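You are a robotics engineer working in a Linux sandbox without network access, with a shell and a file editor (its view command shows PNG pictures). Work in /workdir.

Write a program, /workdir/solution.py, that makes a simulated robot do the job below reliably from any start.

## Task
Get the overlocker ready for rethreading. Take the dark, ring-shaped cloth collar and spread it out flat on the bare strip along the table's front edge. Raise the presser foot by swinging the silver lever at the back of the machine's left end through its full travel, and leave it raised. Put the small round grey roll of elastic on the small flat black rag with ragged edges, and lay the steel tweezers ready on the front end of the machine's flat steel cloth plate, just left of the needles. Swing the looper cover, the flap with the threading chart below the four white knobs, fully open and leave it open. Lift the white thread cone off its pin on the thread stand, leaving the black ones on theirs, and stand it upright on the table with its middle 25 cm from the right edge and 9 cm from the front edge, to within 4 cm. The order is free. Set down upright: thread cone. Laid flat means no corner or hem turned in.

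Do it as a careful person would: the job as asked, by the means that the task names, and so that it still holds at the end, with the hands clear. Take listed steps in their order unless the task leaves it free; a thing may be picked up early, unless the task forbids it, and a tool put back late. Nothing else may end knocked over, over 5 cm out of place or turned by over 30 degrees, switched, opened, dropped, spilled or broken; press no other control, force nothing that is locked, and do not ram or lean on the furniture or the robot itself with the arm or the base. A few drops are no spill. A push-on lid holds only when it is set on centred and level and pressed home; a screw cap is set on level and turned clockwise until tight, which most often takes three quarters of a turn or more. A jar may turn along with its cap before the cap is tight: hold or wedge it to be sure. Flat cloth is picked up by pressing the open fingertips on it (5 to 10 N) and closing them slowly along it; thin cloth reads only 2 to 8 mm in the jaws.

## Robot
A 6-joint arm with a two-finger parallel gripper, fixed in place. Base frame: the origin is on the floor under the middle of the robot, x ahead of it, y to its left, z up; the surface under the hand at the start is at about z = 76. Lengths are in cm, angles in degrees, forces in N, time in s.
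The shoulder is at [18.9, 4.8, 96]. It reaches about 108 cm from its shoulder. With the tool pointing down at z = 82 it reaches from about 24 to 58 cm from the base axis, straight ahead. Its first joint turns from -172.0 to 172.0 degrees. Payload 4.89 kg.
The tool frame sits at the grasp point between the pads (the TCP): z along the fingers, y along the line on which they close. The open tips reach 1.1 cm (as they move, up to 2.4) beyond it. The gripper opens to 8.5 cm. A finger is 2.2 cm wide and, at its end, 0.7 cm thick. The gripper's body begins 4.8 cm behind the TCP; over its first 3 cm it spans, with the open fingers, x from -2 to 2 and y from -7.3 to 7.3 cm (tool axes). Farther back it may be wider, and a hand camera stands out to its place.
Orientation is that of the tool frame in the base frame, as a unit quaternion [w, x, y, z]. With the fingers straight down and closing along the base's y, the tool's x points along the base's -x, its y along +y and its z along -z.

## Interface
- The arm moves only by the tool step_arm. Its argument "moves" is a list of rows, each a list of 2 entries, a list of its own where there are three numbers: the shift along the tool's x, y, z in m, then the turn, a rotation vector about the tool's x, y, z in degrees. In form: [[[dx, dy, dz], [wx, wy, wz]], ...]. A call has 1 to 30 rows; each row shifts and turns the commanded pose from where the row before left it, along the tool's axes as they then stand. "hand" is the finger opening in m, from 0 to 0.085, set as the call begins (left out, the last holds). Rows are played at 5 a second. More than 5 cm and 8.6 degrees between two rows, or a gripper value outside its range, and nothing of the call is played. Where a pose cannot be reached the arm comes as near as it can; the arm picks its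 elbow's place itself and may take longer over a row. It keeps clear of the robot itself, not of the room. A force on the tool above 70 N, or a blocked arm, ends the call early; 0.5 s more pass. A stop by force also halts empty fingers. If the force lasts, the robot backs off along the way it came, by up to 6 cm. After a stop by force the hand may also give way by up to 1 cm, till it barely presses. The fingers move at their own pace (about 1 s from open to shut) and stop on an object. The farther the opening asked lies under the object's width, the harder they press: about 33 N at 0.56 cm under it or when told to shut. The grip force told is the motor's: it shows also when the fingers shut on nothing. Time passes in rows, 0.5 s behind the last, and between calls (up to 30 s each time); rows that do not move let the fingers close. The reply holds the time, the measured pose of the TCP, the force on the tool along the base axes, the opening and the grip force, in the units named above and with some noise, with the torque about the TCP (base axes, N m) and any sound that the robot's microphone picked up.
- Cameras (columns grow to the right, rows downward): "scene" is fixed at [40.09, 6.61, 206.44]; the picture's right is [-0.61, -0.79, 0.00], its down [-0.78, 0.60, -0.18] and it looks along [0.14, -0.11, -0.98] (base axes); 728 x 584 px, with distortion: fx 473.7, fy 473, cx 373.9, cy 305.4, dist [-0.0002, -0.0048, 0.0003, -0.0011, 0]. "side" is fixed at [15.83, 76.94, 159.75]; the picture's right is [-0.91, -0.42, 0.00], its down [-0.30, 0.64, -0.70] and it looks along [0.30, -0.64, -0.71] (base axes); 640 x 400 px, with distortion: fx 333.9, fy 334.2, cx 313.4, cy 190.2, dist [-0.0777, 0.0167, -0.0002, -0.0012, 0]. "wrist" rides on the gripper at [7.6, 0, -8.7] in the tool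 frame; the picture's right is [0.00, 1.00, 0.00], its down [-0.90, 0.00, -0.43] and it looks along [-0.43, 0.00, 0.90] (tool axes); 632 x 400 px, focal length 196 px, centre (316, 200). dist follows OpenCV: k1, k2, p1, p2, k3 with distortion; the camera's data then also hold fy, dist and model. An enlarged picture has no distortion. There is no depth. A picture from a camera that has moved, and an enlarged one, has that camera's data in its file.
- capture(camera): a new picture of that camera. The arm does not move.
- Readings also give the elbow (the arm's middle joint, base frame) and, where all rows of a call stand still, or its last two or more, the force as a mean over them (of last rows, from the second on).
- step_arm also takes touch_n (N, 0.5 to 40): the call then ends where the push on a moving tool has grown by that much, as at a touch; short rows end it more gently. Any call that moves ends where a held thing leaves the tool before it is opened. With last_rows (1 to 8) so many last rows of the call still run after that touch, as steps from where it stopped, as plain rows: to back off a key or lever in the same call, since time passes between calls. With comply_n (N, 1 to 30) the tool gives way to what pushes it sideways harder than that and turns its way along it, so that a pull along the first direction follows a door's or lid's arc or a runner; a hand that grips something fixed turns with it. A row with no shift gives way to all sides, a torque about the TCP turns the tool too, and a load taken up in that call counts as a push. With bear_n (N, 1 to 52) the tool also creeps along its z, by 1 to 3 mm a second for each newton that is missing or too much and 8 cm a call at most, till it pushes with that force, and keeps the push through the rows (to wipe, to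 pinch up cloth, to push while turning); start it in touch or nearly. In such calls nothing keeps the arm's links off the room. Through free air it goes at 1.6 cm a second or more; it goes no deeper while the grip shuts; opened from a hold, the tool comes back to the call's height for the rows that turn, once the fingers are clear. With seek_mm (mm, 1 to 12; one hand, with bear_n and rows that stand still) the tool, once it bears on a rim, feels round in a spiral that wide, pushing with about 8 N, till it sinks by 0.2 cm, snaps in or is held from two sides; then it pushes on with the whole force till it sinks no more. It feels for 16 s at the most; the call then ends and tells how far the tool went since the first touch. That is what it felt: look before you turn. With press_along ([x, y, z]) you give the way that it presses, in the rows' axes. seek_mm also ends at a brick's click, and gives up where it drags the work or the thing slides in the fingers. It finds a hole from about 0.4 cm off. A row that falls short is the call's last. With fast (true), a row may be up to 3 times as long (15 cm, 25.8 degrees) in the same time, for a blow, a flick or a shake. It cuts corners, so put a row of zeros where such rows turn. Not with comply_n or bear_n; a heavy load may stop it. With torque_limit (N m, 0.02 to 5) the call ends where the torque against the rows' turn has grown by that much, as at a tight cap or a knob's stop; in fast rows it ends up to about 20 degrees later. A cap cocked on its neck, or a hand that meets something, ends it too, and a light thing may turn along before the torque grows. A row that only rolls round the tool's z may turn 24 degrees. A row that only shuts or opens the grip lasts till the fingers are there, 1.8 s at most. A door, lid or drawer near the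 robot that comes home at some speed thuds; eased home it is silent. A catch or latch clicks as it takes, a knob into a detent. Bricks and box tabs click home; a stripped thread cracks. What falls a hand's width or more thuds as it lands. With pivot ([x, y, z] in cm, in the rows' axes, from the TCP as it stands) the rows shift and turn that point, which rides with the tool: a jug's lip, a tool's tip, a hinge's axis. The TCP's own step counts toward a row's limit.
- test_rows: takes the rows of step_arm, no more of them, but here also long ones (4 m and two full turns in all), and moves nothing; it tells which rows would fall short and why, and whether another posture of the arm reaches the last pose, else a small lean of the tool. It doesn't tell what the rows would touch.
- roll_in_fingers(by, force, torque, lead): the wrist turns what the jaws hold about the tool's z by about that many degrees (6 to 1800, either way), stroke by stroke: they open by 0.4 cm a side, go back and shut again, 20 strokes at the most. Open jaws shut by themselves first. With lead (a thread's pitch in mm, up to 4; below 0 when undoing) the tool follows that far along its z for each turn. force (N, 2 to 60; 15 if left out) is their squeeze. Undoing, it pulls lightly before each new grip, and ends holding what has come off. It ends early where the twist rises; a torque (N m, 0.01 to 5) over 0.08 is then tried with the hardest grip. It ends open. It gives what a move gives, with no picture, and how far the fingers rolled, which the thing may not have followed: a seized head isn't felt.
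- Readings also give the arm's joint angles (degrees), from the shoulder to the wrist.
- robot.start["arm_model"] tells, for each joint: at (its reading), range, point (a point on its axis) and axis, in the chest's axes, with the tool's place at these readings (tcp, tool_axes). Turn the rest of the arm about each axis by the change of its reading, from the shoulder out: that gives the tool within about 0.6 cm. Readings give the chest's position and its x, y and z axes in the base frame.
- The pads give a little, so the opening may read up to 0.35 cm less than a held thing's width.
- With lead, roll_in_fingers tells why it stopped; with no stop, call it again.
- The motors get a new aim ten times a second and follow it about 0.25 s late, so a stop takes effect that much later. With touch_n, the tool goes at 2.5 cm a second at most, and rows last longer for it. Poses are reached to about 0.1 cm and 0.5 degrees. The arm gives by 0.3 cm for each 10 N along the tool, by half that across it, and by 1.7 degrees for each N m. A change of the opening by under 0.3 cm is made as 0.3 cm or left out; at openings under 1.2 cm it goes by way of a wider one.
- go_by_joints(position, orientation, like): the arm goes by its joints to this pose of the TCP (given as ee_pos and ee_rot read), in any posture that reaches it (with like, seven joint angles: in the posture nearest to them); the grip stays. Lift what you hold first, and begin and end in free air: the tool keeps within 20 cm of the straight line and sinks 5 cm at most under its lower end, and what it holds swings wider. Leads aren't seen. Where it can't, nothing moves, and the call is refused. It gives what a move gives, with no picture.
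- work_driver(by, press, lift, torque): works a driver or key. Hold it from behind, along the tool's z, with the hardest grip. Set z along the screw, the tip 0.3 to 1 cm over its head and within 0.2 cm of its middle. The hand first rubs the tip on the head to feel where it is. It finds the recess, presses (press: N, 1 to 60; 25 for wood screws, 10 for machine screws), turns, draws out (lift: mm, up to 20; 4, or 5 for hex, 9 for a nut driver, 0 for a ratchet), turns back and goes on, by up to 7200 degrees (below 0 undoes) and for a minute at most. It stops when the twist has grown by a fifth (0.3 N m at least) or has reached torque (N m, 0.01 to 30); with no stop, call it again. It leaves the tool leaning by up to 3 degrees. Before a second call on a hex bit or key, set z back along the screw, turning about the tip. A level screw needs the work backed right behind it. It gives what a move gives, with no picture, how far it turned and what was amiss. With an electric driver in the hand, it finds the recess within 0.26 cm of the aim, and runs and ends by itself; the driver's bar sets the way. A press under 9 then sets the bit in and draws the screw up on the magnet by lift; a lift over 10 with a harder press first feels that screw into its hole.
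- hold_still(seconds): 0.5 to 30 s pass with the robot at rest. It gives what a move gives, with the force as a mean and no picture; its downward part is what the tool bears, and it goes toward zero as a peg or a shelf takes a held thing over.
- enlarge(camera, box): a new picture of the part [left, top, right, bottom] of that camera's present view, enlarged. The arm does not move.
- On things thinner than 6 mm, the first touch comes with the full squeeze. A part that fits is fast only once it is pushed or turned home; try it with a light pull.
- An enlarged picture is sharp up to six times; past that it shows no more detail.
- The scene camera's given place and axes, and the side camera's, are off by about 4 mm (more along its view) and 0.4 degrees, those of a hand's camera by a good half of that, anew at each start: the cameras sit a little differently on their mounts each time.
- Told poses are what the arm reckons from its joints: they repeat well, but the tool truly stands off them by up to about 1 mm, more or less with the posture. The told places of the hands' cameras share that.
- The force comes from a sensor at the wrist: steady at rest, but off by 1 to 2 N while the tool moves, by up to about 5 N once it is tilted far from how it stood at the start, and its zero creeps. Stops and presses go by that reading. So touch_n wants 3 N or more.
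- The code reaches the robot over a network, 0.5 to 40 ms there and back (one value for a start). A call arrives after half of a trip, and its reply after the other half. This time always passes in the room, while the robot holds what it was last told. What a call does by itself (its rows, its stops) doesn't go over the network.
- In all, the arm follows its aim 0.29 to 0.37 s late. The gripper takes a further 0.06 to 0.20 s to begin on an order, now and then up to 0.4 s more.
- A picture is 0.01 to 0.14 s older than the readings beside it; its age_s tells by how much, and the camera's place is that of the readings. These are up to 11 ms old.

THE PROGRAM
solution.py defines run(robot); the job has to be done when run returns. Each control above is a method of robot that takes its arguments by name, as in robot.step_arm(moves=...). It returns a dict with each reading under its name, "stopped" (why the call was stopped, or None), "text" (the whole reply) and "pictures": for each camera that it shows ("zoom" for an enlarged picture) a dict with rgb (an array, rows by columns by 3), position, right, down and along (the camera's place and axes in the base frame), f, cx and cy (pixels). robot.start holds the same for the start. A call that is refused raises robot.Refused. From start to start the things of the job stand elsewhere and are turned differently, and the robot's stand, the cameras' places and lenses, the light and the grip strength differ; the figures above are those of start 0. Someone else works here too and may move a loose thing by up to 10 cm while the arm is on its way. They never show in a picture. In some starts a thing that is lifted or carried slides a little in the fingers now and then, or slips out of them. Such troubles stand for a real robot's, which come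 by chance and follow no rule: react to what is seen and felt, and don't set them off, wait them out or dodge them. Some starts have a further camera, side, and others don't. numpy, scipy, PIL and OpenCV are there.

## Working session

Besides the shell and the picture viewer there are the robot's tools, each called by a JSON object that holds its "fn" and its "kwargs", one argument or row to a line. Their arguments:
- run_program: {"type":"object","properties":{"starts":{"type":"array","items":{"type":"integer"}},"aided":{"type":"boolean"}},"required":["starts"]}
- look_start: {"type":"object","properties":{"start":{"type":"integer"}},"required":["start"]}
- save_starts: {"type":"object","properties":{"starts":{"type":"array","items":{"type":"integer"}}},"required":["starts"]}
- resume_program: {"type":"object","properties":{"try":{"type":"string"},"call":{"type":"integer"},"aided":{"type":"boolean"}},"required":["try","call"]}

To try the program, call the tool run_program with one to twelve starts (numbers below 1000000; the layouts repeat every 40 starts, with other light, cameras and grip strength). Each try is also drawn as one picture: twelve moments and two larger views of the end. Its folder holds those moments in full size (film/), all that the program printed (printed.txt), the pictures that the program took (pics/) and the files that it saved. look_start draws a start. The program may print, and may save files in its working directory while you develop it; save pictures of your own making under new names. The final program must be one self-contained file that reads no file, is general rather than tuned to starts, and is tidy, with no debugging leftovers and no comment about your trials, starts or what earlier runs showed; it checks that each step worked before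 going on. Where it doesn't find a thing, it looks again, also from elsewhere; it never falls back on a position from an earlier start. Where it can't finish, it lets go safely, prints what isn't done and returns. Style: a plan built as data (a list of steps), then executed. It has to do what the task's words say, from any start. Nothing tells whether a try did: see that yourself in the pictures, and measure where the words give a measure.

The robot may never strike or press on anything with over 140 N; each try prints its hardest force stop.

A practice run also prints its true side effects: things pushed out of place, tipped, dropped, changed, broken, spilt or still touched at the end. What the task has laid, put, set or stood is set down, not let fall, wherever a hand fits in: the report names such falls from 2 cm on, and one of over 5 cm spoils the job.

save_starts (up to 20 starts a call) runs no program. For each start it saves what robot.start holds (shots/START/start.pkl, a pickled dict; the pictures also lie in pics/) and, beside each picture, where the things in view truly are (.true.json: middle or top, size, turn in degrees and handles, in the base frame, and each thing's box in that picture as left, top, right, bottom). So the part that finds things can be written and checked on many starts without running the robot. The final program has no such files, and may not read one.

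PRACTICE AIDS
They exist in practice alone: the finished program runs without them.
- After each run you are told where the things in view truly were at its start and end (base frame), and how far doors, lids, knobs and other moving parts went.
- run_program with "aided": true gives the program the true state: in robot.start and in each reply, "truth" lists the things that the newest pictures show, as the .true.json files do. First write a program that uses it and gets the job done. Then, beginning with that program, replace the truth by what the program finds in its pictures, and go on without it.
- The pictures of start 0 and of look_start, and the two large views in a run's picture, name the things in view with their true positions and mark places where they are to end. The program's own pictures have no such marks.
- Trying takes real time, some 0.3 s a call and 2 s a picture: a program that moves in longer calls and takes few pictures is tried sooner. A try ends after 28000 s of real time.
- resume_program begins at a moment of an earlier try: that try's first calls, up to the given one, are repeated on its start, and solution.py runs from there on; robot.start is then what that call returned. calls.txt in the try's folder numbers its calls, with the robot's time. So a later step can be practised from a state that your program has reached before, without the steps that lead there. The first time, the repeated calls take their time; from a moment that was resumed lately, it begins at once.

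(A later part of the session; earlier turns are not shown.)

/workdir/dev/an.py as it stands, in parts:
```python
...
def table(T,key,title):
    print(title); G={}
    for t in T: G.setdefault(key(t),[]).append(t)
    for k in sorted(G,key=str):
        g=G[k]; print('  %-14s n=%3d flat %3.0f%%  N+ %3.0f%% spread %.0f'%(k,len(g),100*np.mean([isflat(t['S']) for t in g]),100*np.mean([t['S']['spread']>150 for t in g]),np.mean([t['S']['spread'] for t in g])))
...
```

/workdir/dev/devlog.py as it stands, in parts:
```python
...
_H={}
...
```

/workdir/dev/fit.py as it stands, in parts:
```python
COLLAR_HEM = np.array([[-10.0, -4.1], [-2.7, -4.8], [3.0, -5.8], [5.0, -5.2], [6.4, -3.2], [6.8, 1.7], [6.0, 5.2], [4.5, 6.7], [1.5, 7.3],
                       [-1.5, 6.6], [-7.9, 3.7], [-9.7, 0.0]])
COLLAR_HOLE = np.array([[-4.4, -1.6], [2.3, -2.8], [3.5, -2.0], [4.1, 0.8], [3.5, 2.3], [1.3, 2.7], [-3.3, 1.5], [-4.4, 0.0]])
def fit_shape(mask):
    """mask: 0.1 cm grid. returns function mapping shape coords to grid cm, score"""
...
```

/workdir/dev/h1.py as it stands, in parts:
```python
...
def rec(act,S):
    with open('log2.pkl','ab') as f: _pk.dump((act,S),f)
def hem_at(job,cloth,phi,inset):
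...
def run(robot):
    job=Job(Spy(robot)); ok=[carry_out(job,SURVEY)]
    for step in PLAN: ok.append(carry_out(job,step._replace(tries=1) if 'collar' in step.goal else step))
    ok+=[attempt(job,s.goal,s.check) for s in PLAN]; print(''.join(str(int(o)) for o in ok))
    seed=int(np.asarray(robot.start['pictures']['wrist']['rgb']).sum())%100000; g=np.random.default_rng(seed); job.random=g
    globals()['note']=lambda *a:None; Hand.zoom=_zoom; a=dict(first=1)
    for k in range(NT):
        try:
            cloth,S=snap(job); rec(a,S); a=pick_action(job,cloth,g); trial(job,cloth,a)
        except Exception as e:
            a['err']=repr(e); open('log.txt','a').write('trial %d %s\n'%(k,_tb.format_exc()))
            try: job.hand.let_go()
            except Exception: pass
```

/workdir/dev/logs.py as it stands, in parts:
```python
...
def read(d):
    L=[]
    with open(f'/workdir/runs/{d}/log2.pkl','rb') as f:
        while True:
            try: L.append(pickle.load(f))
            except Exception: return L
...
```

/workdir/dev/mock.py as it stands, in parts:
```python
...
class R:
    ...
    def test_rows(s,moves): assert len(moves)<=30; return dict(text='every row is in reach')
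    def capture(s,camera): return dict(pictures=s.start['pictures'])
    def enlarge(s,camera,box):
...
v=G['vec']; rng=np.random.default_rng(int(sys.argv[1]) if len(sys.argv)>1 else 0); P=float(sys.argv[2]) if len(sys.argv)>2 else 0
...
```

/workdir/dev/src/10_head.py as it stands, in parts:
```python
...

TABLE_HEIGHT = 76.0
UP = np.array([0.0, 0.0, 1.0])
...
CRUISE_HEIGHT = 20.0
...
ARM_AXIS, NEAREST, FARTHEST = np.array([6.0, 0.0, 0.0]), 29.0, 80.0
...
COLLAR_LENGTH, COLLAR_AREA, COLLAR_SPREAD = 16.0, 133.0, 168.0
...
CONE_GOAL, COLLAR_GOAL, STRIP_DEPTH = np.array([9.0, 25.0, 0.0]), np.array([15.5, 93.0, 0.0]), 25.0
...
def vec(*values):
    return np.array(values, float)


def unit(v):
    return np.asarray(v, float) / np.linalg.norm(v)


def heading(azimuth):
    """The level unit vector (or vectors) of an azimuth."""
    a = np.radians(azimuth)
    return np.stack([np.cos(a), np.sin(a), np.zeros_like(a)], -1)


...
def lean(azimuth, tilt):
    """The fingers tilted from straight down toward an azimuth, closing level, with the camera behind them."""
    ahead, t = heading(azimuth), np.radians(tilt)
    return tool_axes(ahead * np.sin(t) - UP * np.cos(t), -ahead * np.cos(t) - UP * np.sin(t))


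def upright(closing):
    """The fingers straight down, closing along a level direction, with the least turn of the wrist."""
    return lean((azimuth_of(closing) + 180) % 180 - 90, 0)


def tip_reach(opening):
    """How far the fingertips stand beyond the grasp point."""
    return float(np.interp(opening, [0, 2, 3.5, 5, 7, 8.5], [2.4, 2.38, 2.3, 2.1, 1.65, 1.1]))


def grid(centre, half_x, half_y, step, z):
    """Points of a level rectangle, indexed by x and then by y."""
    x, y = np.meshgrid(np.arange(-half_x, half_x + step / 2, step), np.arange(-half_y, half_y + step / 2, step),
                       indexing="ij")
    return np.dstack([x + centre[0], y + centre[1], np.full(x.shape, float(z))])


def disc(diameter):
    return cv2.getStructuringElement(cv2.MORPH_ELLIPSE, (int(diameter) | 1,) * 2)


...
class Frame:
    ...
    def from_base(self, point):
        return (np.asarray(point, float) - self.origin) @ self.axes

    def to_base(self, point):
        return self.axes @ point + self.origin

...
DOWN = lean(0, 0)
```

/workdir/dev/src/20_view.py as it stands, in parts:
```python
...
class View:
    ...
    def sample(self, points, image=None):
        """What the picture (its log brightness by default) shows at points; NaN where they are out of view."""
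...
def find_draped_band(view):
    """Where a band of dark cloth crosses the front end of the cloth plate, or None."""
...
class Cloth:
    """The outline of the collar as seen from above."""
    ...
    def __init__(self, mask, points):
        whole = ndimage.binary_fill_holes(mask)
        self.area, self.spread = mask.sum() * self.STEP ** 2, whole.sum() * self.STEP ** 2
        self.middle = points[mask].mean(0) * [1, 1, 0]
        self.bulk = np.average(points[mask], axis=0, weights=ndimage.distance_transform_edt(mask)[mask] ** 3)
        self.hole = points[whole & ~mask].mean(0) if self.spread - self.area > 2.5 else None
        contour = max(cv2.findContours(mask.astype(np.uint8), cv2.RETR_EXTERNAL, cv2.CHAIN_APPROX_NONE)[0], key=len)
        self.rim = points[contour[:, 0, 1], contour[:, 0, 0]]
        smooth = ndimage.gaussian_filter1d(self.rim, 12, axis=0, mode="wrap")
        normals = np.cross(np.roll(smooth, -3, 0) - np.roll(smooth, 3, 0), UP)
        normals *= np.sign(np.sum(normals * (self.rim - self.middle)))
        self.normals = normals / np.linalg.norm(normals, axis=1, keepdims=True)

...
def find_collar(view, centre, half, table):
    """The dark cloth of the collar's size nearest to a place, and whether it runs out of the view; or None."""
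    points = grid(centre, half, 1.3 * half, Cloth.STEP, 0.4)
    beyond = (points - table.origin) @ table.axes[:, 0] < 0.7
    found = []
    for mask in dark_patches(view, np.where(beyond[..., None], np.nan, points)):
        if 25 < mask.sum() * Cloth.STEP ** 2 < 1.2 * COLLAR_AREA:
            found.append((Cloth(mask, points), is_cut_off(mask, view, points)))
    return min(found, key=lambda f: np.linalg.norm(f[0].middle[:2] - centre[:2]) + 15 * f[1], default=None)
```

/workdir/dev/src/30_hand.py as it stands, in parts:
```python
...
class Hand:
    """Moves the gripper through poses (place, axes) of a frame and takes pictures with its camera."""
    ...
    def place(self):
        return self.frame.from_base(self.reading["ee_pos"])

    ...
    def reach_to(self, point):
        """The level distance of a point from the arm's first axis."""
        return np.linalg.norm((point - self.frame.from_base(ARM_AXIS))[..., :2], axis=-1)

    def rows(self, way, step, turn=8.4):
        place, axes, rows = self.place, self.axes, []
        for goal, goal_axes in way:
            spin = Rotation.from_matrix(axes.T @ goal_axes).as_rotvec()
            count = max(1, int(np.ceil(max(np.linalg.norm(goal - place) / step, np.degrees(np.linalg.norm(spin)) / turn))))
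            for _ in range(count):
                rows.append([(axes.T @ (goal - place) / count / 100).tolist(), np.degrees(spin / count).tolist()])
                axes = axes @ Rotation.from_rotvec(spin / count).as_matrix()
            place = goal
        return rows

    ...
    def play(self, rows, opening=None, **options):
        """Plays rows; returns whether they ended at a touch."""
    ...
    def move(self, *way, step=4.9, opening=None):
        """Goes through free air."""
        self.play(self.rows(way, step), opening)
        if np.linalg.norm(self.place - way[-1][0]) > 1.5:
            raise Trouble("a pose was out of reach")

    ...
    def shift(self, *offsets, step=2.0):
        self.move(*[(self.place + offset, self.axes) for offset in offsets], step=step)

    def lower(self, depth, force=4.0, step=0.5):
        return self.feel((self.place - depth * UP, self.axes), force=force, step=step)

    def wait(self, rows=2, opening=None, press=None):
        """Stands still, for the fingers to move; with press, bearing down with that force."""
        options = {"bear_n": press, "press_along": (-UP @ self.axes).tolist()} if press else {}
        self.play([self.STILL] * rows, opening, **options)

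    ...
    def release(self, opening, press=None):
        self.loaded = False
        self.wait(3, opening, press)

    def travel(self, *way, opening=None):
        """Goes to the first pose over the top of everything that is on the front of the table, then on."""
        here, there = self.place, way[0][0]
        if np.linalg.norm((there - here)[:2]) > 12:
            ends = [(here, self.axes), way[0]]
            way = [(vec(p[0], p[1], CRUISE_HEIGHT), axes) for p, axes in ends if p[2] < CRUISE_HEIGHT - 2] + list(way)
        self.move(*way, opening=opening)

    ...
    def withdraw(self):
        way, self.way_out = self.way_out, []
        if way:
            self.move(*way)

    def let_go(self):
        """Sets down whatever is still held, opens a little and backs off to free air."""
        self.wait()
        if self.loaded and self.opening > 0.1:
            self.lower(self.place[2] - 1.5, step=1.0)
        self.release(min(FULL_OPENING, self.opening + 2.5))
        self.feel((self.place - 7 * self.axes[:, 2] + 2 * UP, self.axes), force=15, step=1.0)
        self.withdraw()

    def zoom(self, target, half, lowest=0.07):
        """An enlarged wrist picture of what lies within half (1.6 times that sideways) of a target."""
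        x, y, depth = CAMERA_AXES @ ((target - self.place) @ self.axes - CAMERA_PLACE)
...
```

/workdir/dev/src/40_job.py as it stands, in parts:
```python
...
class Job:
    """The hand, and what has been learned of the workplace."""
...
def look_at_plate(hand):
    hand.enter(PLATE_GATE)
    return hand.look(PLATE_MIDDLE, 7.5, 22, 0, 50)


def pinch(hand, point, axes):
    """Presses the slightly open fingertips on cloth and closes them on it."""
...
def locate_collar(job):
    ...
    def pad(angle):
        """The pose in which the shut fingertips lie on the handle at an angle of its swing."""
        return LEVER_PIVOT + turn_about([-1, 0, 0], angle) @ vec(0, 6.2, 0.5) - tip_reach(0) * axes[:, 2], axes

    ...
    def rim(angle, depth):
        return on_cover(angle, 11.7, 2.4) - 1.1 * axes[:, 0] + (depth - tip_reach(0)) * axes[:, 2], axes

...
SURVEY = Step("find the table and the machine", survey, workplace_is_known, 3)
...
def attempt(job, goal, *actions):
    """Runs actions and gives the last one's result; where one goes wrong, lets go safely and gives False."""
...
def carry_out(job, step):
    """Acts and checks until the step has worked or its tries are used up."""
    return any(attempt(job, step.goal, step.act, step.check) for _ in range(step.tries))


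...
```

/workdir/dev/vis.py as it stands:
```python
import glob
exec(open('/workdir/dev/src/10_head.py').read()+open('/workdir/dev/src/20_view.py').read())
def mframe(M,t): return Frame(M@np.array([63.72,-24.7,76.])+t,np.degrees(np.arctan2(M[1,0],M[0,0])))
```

View /workdir/dev/m.png

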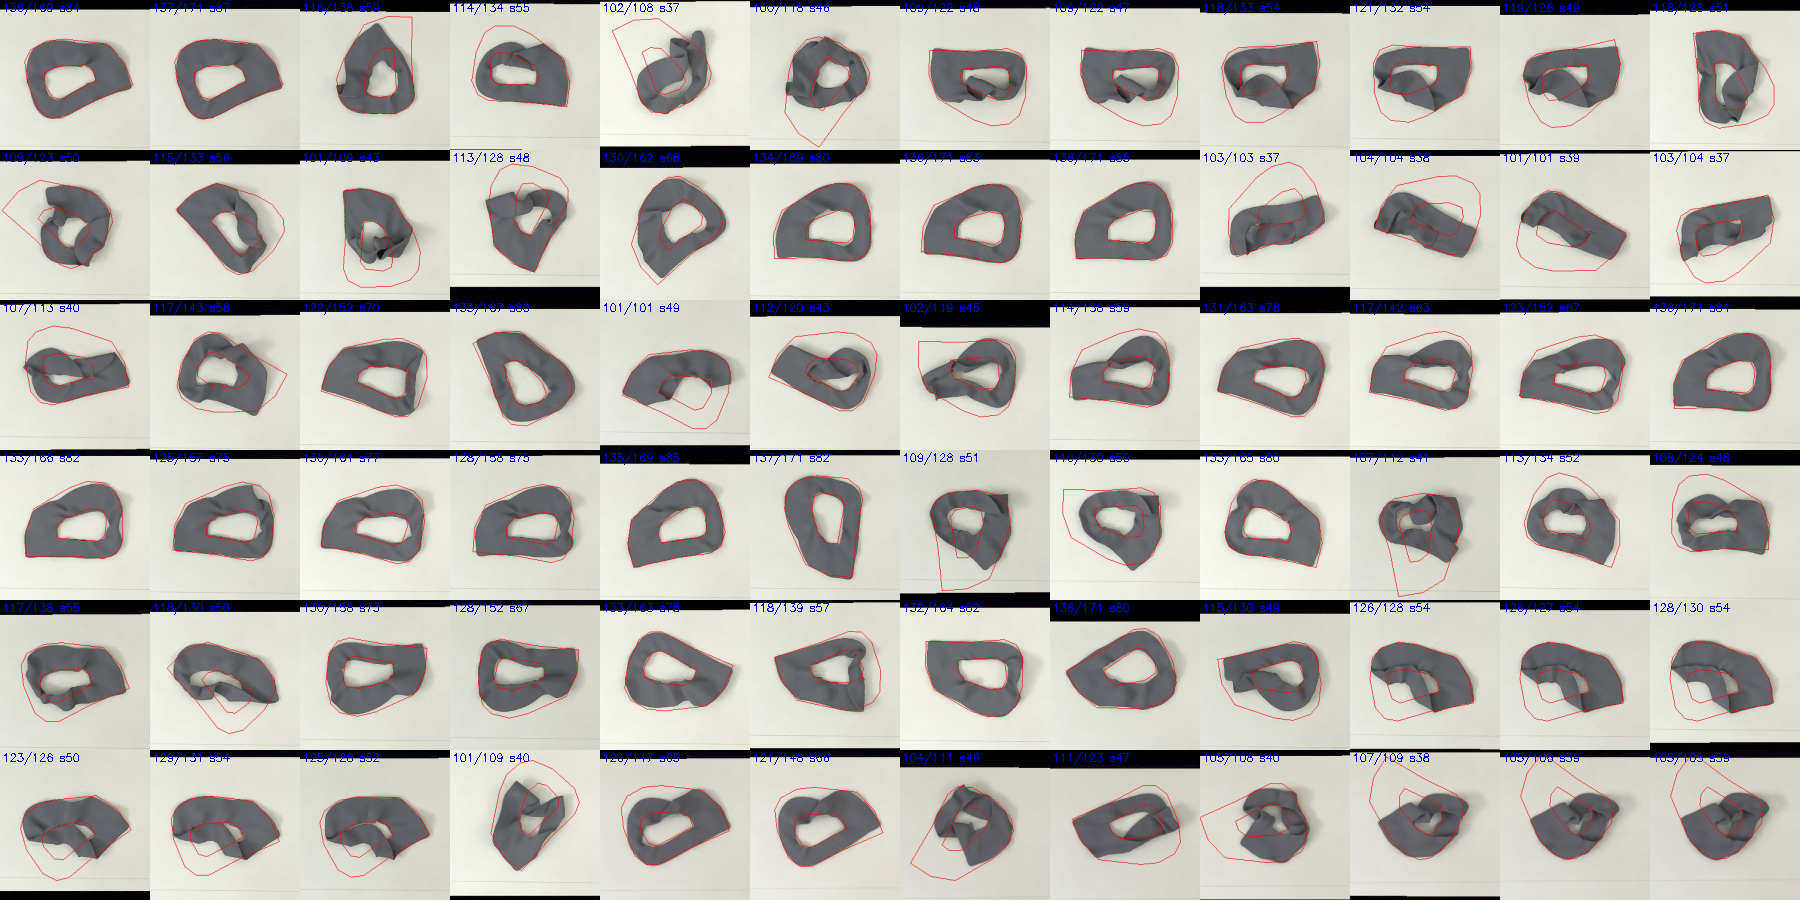

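```bash
cd /workdir/dev; python - <<'E'
def sub(f,a,b):
    s=open(f).read(); assert s.count(a)==1,(f,a,s.count(a)); open(f,'w').write(s.replace(a,b))
f='src/20_view.py'
sub(f,'''        self.normals = normals / np.linalg.norm(normals, axis=1, keepdims=True)''','''        self.normals = normals / (np.linalg.norm(normals, axis=1, keepdims=True) + 1e-9)''')
sub(f,'''    beyond = (points - table.origin) @ table.axes[:, 0] < 0.7
''','''    depth, along, _ = np.moveaxis(table.from_base(points), -1, 0)
    beyond = (depth < 0.7) | (along > TABLE_WIDTH - 0.7)
''')
sub('src/10_head.py','TABLE_HEIGHT = 76.0','TABLE_HEIGHT, TABLE_WIDTH = 76.0, 122.0')
f='src/30_hand.py'
sub(f,'''            way = [(vec(p[0], p[1], CRUISE_HEIGHT), axes) for p, axes in ends if p[2] < CRUISE_HEIGHT - 2] + list(way)
''','''            over = [(vec(p[0], p[1], max(p[2], CRUISE_HEIGHT)), axes) for p, axes in ends]
            line = np.linspace(over[0][0], over[1][0], 9)
            closest = self.reach_to(line).argmin()
            if 0 < closest < 8 and self.reach_to(line[closest]) < NEAREST + 3:
                over.insert(1, (line[closest] + vec(NEAREST + 7 - self.reach_to(line[closest]), 0, 0), DOWN))
            way = over + list(way)
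''')
sub(f,'''        self.withdraw()

    def zoom''','''        self.withdraw()
        self.travel((vec(-17, np.clip(self.place[1], -25, 50), CRUISE_HEIGHT + 4), DOWN))

    def zoom''')
sub(f,'''            count = max(1, int(np.ceil(max(np.linalg.norm(goal - place) / step, np.degrees(np.linalg.norm(spin)) / turn))))
            for _ in range(count):''','''            count = int(np.ceil(max(np.linalg.norm(goal - place) / step, np.degrees(np.linalg.norm(spin)) / turn)))
            for _ in range(count):''')
sub(f,'''            place = goal
        return rows''','''            place = goal
        return rows or [self.STILL]''')
E
cat > hc.py <<'E'

# harness core for collar trials
_fc=find_collar
def find_collar(view,centre,half,table):
    r=_fc(view,centre,half,table); _H['cv']=view; return r
_ci=Cloth.__init__
def _ci2(self,mask,points):
    _ci(self,mask,points); i,j=np.round(np.argwhere(mask).mean(0)).astype(int); big=np.pad(mask,125); self.m=big[i:i+251,j:j+251].astype(np.uint8); self.o=points[i,j,:2]-12.5
Cloth.__init__=_ci2
def v3(p): return vec(p[0],p[1],0)
def dense(p,n=8): return np.concatenate([np.linspace(a,b,n,endpoint=False) for a,b in zip(p,np.roll(p,-1,0))])
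def analyse(c):
    A,t,s=fit_shape(c.m); t=t+c.o; c.A,c.t,c.score=A,t,s
    hem=ndimage.gaussian_filter1d(dense(COLLAR_HEM),2,axis=0,mode='wrap')@A.T+t; D=np.linalg.norm(hem[:,None]-c.rim[None,:,:2],axis=2)
    whole=ndimage.binary_fill_holes(c.m); ij=np.clip(np.round((hem-c.o)*10).astype(int),0,250); lack=D.min(1)*~whole[ij[:,0],ij[:,1]]
    k=ndimage.gaussian_filter1d(lack,2,mode='wrap').argmax(); c.lack=lack[k]; c.want=v3(hem[k]); c.k=k
    tang=hem[(k+4)%len(hem)]-hem[k-4]; n=unit(v3([tang[1],-tang[0]])); c.out=n*np.sign(n@(c.want-v3(t)))
    rel=(c.rim-c.want)*[1,1,0]; c.have=c.rim[(np.linalg.norm(rel,axis=1)+1.0*np.linalg.norm(np.cross(rel,c.out),axis=1)).argmin()]*[1,1,0]
    H=np.zeros((251,251),np.uint8); cv2.fillPoly(H,[np.round((COLLAR_HOLE@A.T+t-c.o)*10)[:,::-1].astype(np.int32)],1)
    ex=np.argwhere(H&cv2.erode(c.m,disc(17)))/10+c.o; c.flap=None
    if len(ex)>20: c.flap=v3(ex[(ex@c.out[:2]+0.5*np.abs((ex-c.want[:2])@np.cross(UP,c.out)[:2])).argmin()])
def snap(job):
    cloth=locate_collar(job); analyse(cloth); v=_H['cv']; P=grid(cloth.o+12.5,12.5,12.5,0.1,0.4)
    im=np.dstack([np.nan_to_num(v.sample(P,v.rgb[...,k])) for k in range(3)]).astype(np.uint8)
    t=[x for x in (_H.get('truth') or []) if x['name']=='collar']
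    return cloth,dict(jpg=cv2.imencode('.jpg',im[...,::-1],[1,93])[1],o=P[0,0,:2],area=cloth.area,spread=cloth.spread,hole=cloth.hole,mid=cloth.middle,truth=t,t=job.hand.reading['clock'],A=cloth.A,c=cloth.t,score=cloth.score,lack=cloth.lack,k=cloth.k)
def rec(act,S):
    with open('log2.pkl','ab') as f: _pk.dump((act,S),f)
def rim_toward(job,cloth,origin,wanted,far=0):
    outward=(cloth.rim-origin)*[1,1,0]; distance=np.linalg.norm(outward,axis=1); outward/=distance[:,None]
    awkward=(job.hand.reach_to(cloth.rim)<26.5)|(cloth.rim[:,0]>-6)
    best=np.argmax(outward@wanted+far*distance-5*awkward)
    return cloth.rim[best]*[1,1,0],unit(outward[best]+cloth.normals[best])
def lay3(job,side,run,speed,sweep,yaw=1):
    hand,along,across=job.hand,side*job.table.axes[:,1],job.table.axes[:,0]
    end=job.table.to_base(COLLAR_GOAL)-1.5*across+6.5*along+3.6*UP-across*sweep/2
    start=end-along*run*COLLAR_LENGTH+(COLLAR_LENGTH-1.1)*UP
    hand.move((start+3*UP,DOWN),(start,DOWN),step=4)
    n=int(np.ceil(np.linalg.norm(end-start)/speed)); way=[]
    for done in np.linspace(0,1,n+1)[1:]:
        swept=max(0,2*done-1); way.append((start+(end-start)*done+across*sweep*swept,lean(-side*yaw*swept*np.degrees(np.arctan(sweep/14)),0)))
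    hand.play(hand.rows(way,14 if speed>4 else 4.9),**(dict(fast=True) if speed>4 else {}))
    hand.lower(2); hand.release(2.4,press=4); hand.shift(4*UP)
    job.seen["collar"]=job.table.to_base(COLLAR_GOAL)
def relay(job,c,a):
    hand=job.hand
    if a['fit']:
        w=v3(c.A@heading(a['phi'])[:2]); q,out=rim_toward(job,c,v3(c.t),w)
    else: q,out=rim_toward(job,c,c.middle,heading(job.random.uniform(0,360)),0.15)
    q=q-a['inset']*out+0.2*UP; a['q']=q; a['n']=out; axes=upright(out)
    pinch(hand,q,axes); a['op']=hand.opening; hand.shift(19*UP,step=3)
    straight=np.sign(v3(c.A@[0,-1])@-axes[:,0])
    lay3(job,np.sign(out@axes[:,1]),a['run'],a['speed'],a['sweep']*straight)
def touch(hand,q,axes,opening):
    at=q+(tip_reach(opening)+0.2)*UP; hand.move((at+6*UP,axes),(at+2*UP,axes),opening=opening); hand.lower(3.2)
def slide(job,c,a):
    hand=job.hand; q=c.have-a['inset']*c.out; d=min(c.lack,5)+a['extra']; a['q']=q; a['n']=c.out*d/2; axes=upright(c.out)
    touch(hand,q,axes,0); hand.play(hand.rows([(hand.place+d*c.out,axes)],1.2),bear_n=a['press']); hand.shift(4*UP)
def carry(hand,d,lift):
    p,axes=hand.place,hand.axes
    hand.move((p+d*0.15+lift*0.7*UP,axes),(p+d*0.5+lift*UP,axes),(p+d+min(lift,1.0)*UP,axes),step=1.5); hand.lower(2.2); hand.release(2.4,press=4); hand.shift(4*UP)
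def pull(job,c,a):
    hand=job.hand; q=c.have-a['inset']*c.out+0.2*UP; d=min(c.lack,5)+a['extra']; a['q']=q; a['n']=c.out*d/2
    pinch(hand,q,upright(c.out)); a['op']=hand.opening; carry(hand,d*c.out,a['lift'])
def flap(job,c,a):
    hand=job.hand; q=c.flap+0.4*c.out+0.2*UP; d=(c.want-q)*[1,1,0]+(a['extra']-2)*c.out; a['q']=q; a['n']=d/2
    pinch(hand,q,upright(c.out)); a['op']=hand.opening; carry(hand,d,a['lift']+1)
def spread(job,c,a):
    hand=job.hand; q=(c.hole if c.hole is not None else c.middle)*[1,1,0]; d=v3(c.A@[0,1]); a['q']=q; a['n']=d; axes=upright(d)
    touch(hand,q,axes,0); z=hand.place
    for w in (2,3.5,4.7,5.7)[:a['steps']]: hand.move((z+(tip_reach(w)-2.4)*UP,axes),opening=w); hand.wait(1)
    hand.shift(4*UP)
class Spy:
    def __init__(s,r): s.r=r
    def __getattr__(s,n):
        f=getattr(s.r,n)
        if n!='enlarge': return f
        def g(**k):
            o=f(**k); _H['truth']=o.get('truth'); return o
        return g
def trials(robot,first,choose,n):
    job=Job(Spy(robot)); carry_out(job,SURVEY)
    seed=int(np.asarray(robot.start['pictures']['wrist']['rgb']).sum())%100000; g=np.random.default_rng(seed); job.random=g
    globals()['note']=lambda *a:None; Hand.zoom=_zoom; a=dict(kind='first'); hist=[]
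    attempt(job,'first',lambda job:first(job,a,g))
    for k in range(n):
        try:
            cloth,S=snap(job); rec(a,S); hist.append((a,S)); a=choose(job,cloth,g,hist); job.seen['collar']=cloth.middle; globals()[a['kind']](job,cloth,a)
        except Exception as e:
            a['err']=repr(e); open('log.txt','a').write('trial %d %s\n'%(k,_tb.format_exc()))
            try:
                if 'closed' in repr(e): job.hand.release(2.4); job.hand.shift(5*UP)
                else: job.hand.let_go()
            except Exception: pass
def first_lay(job,a):
    hand=job.hand; band=find_draped_band(look_at_plate(hand))
    pinch(hand,band+a.get('dq',np.zeros(3)),lean(0,30)); a['op']=hand.opening; hand.shift(vec(-1,1,5),vec(-5,3,13),step=1.5); hand.way_out=[]
    lay3(job,-1,a['run'],a['speed'],a['sweep'])
E
cat > h2.py <<'E'

def first(job,a,g):
    a.update(run=1.8,speed=2.0,sweep=8); first_lay(job,a)
def choose(job,c,g,hist):
    ch=lambda *v:v[g.integers(len(v))]
    local=0
    for a,S in hist[::-1]:
        if a['kind'] in ('relay','first'): break
        local+=1
    off=job.table.from_base(c.middle)-COLLAR_GOAL+[1.5,0,0]
    isflat=c.spread>166 and c.area>131
    if isflat or local>=5 or abs(off[0])>6 or abs(off[1])>12 or (c.score<45 and g.random()<0.6):
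        return dict(kind='relay',fit=int(c.score>45),phi=ch(-15,0,15,30),inset=ch(1.2,1.5),run=ch(1.6,2.0),speed=ch(2,4,7),sweep=ch(0,0,5,9))
    kinds=['slide','slide','pull','pull','pull']+['spread']*(c.hole is not None)+['flap','flap']*(c.flap is not None)
    return dict(kind=ch(*kinds),inset=ch(1.0,1.5),extra=ch(1.5,4),lift=ch(1,3,5),press=ch(2,4),steps=ch(3,4))
NT=70
def run(robot): trials(robot,first,choose,NT)
E
sed -i 's/^NT=70/NT=25/' h2.py; rm -f /tmp/log.txt /tmp/log2.pkl; python mock.py 0 0 devlog.py fit.py hc.py h2.py | tail -5; grep -A12 -m2 "^trial" /tmp/log.txt;  sed -i 's/^NT=25/NT=70/' h2.py; ./build.sh devlog.py fit.py hc.py h2.py; python mock.py 0 | tail -3
```

```text
calls 262
Not done: raise the presser foot; open the looper cover
calls 205
```

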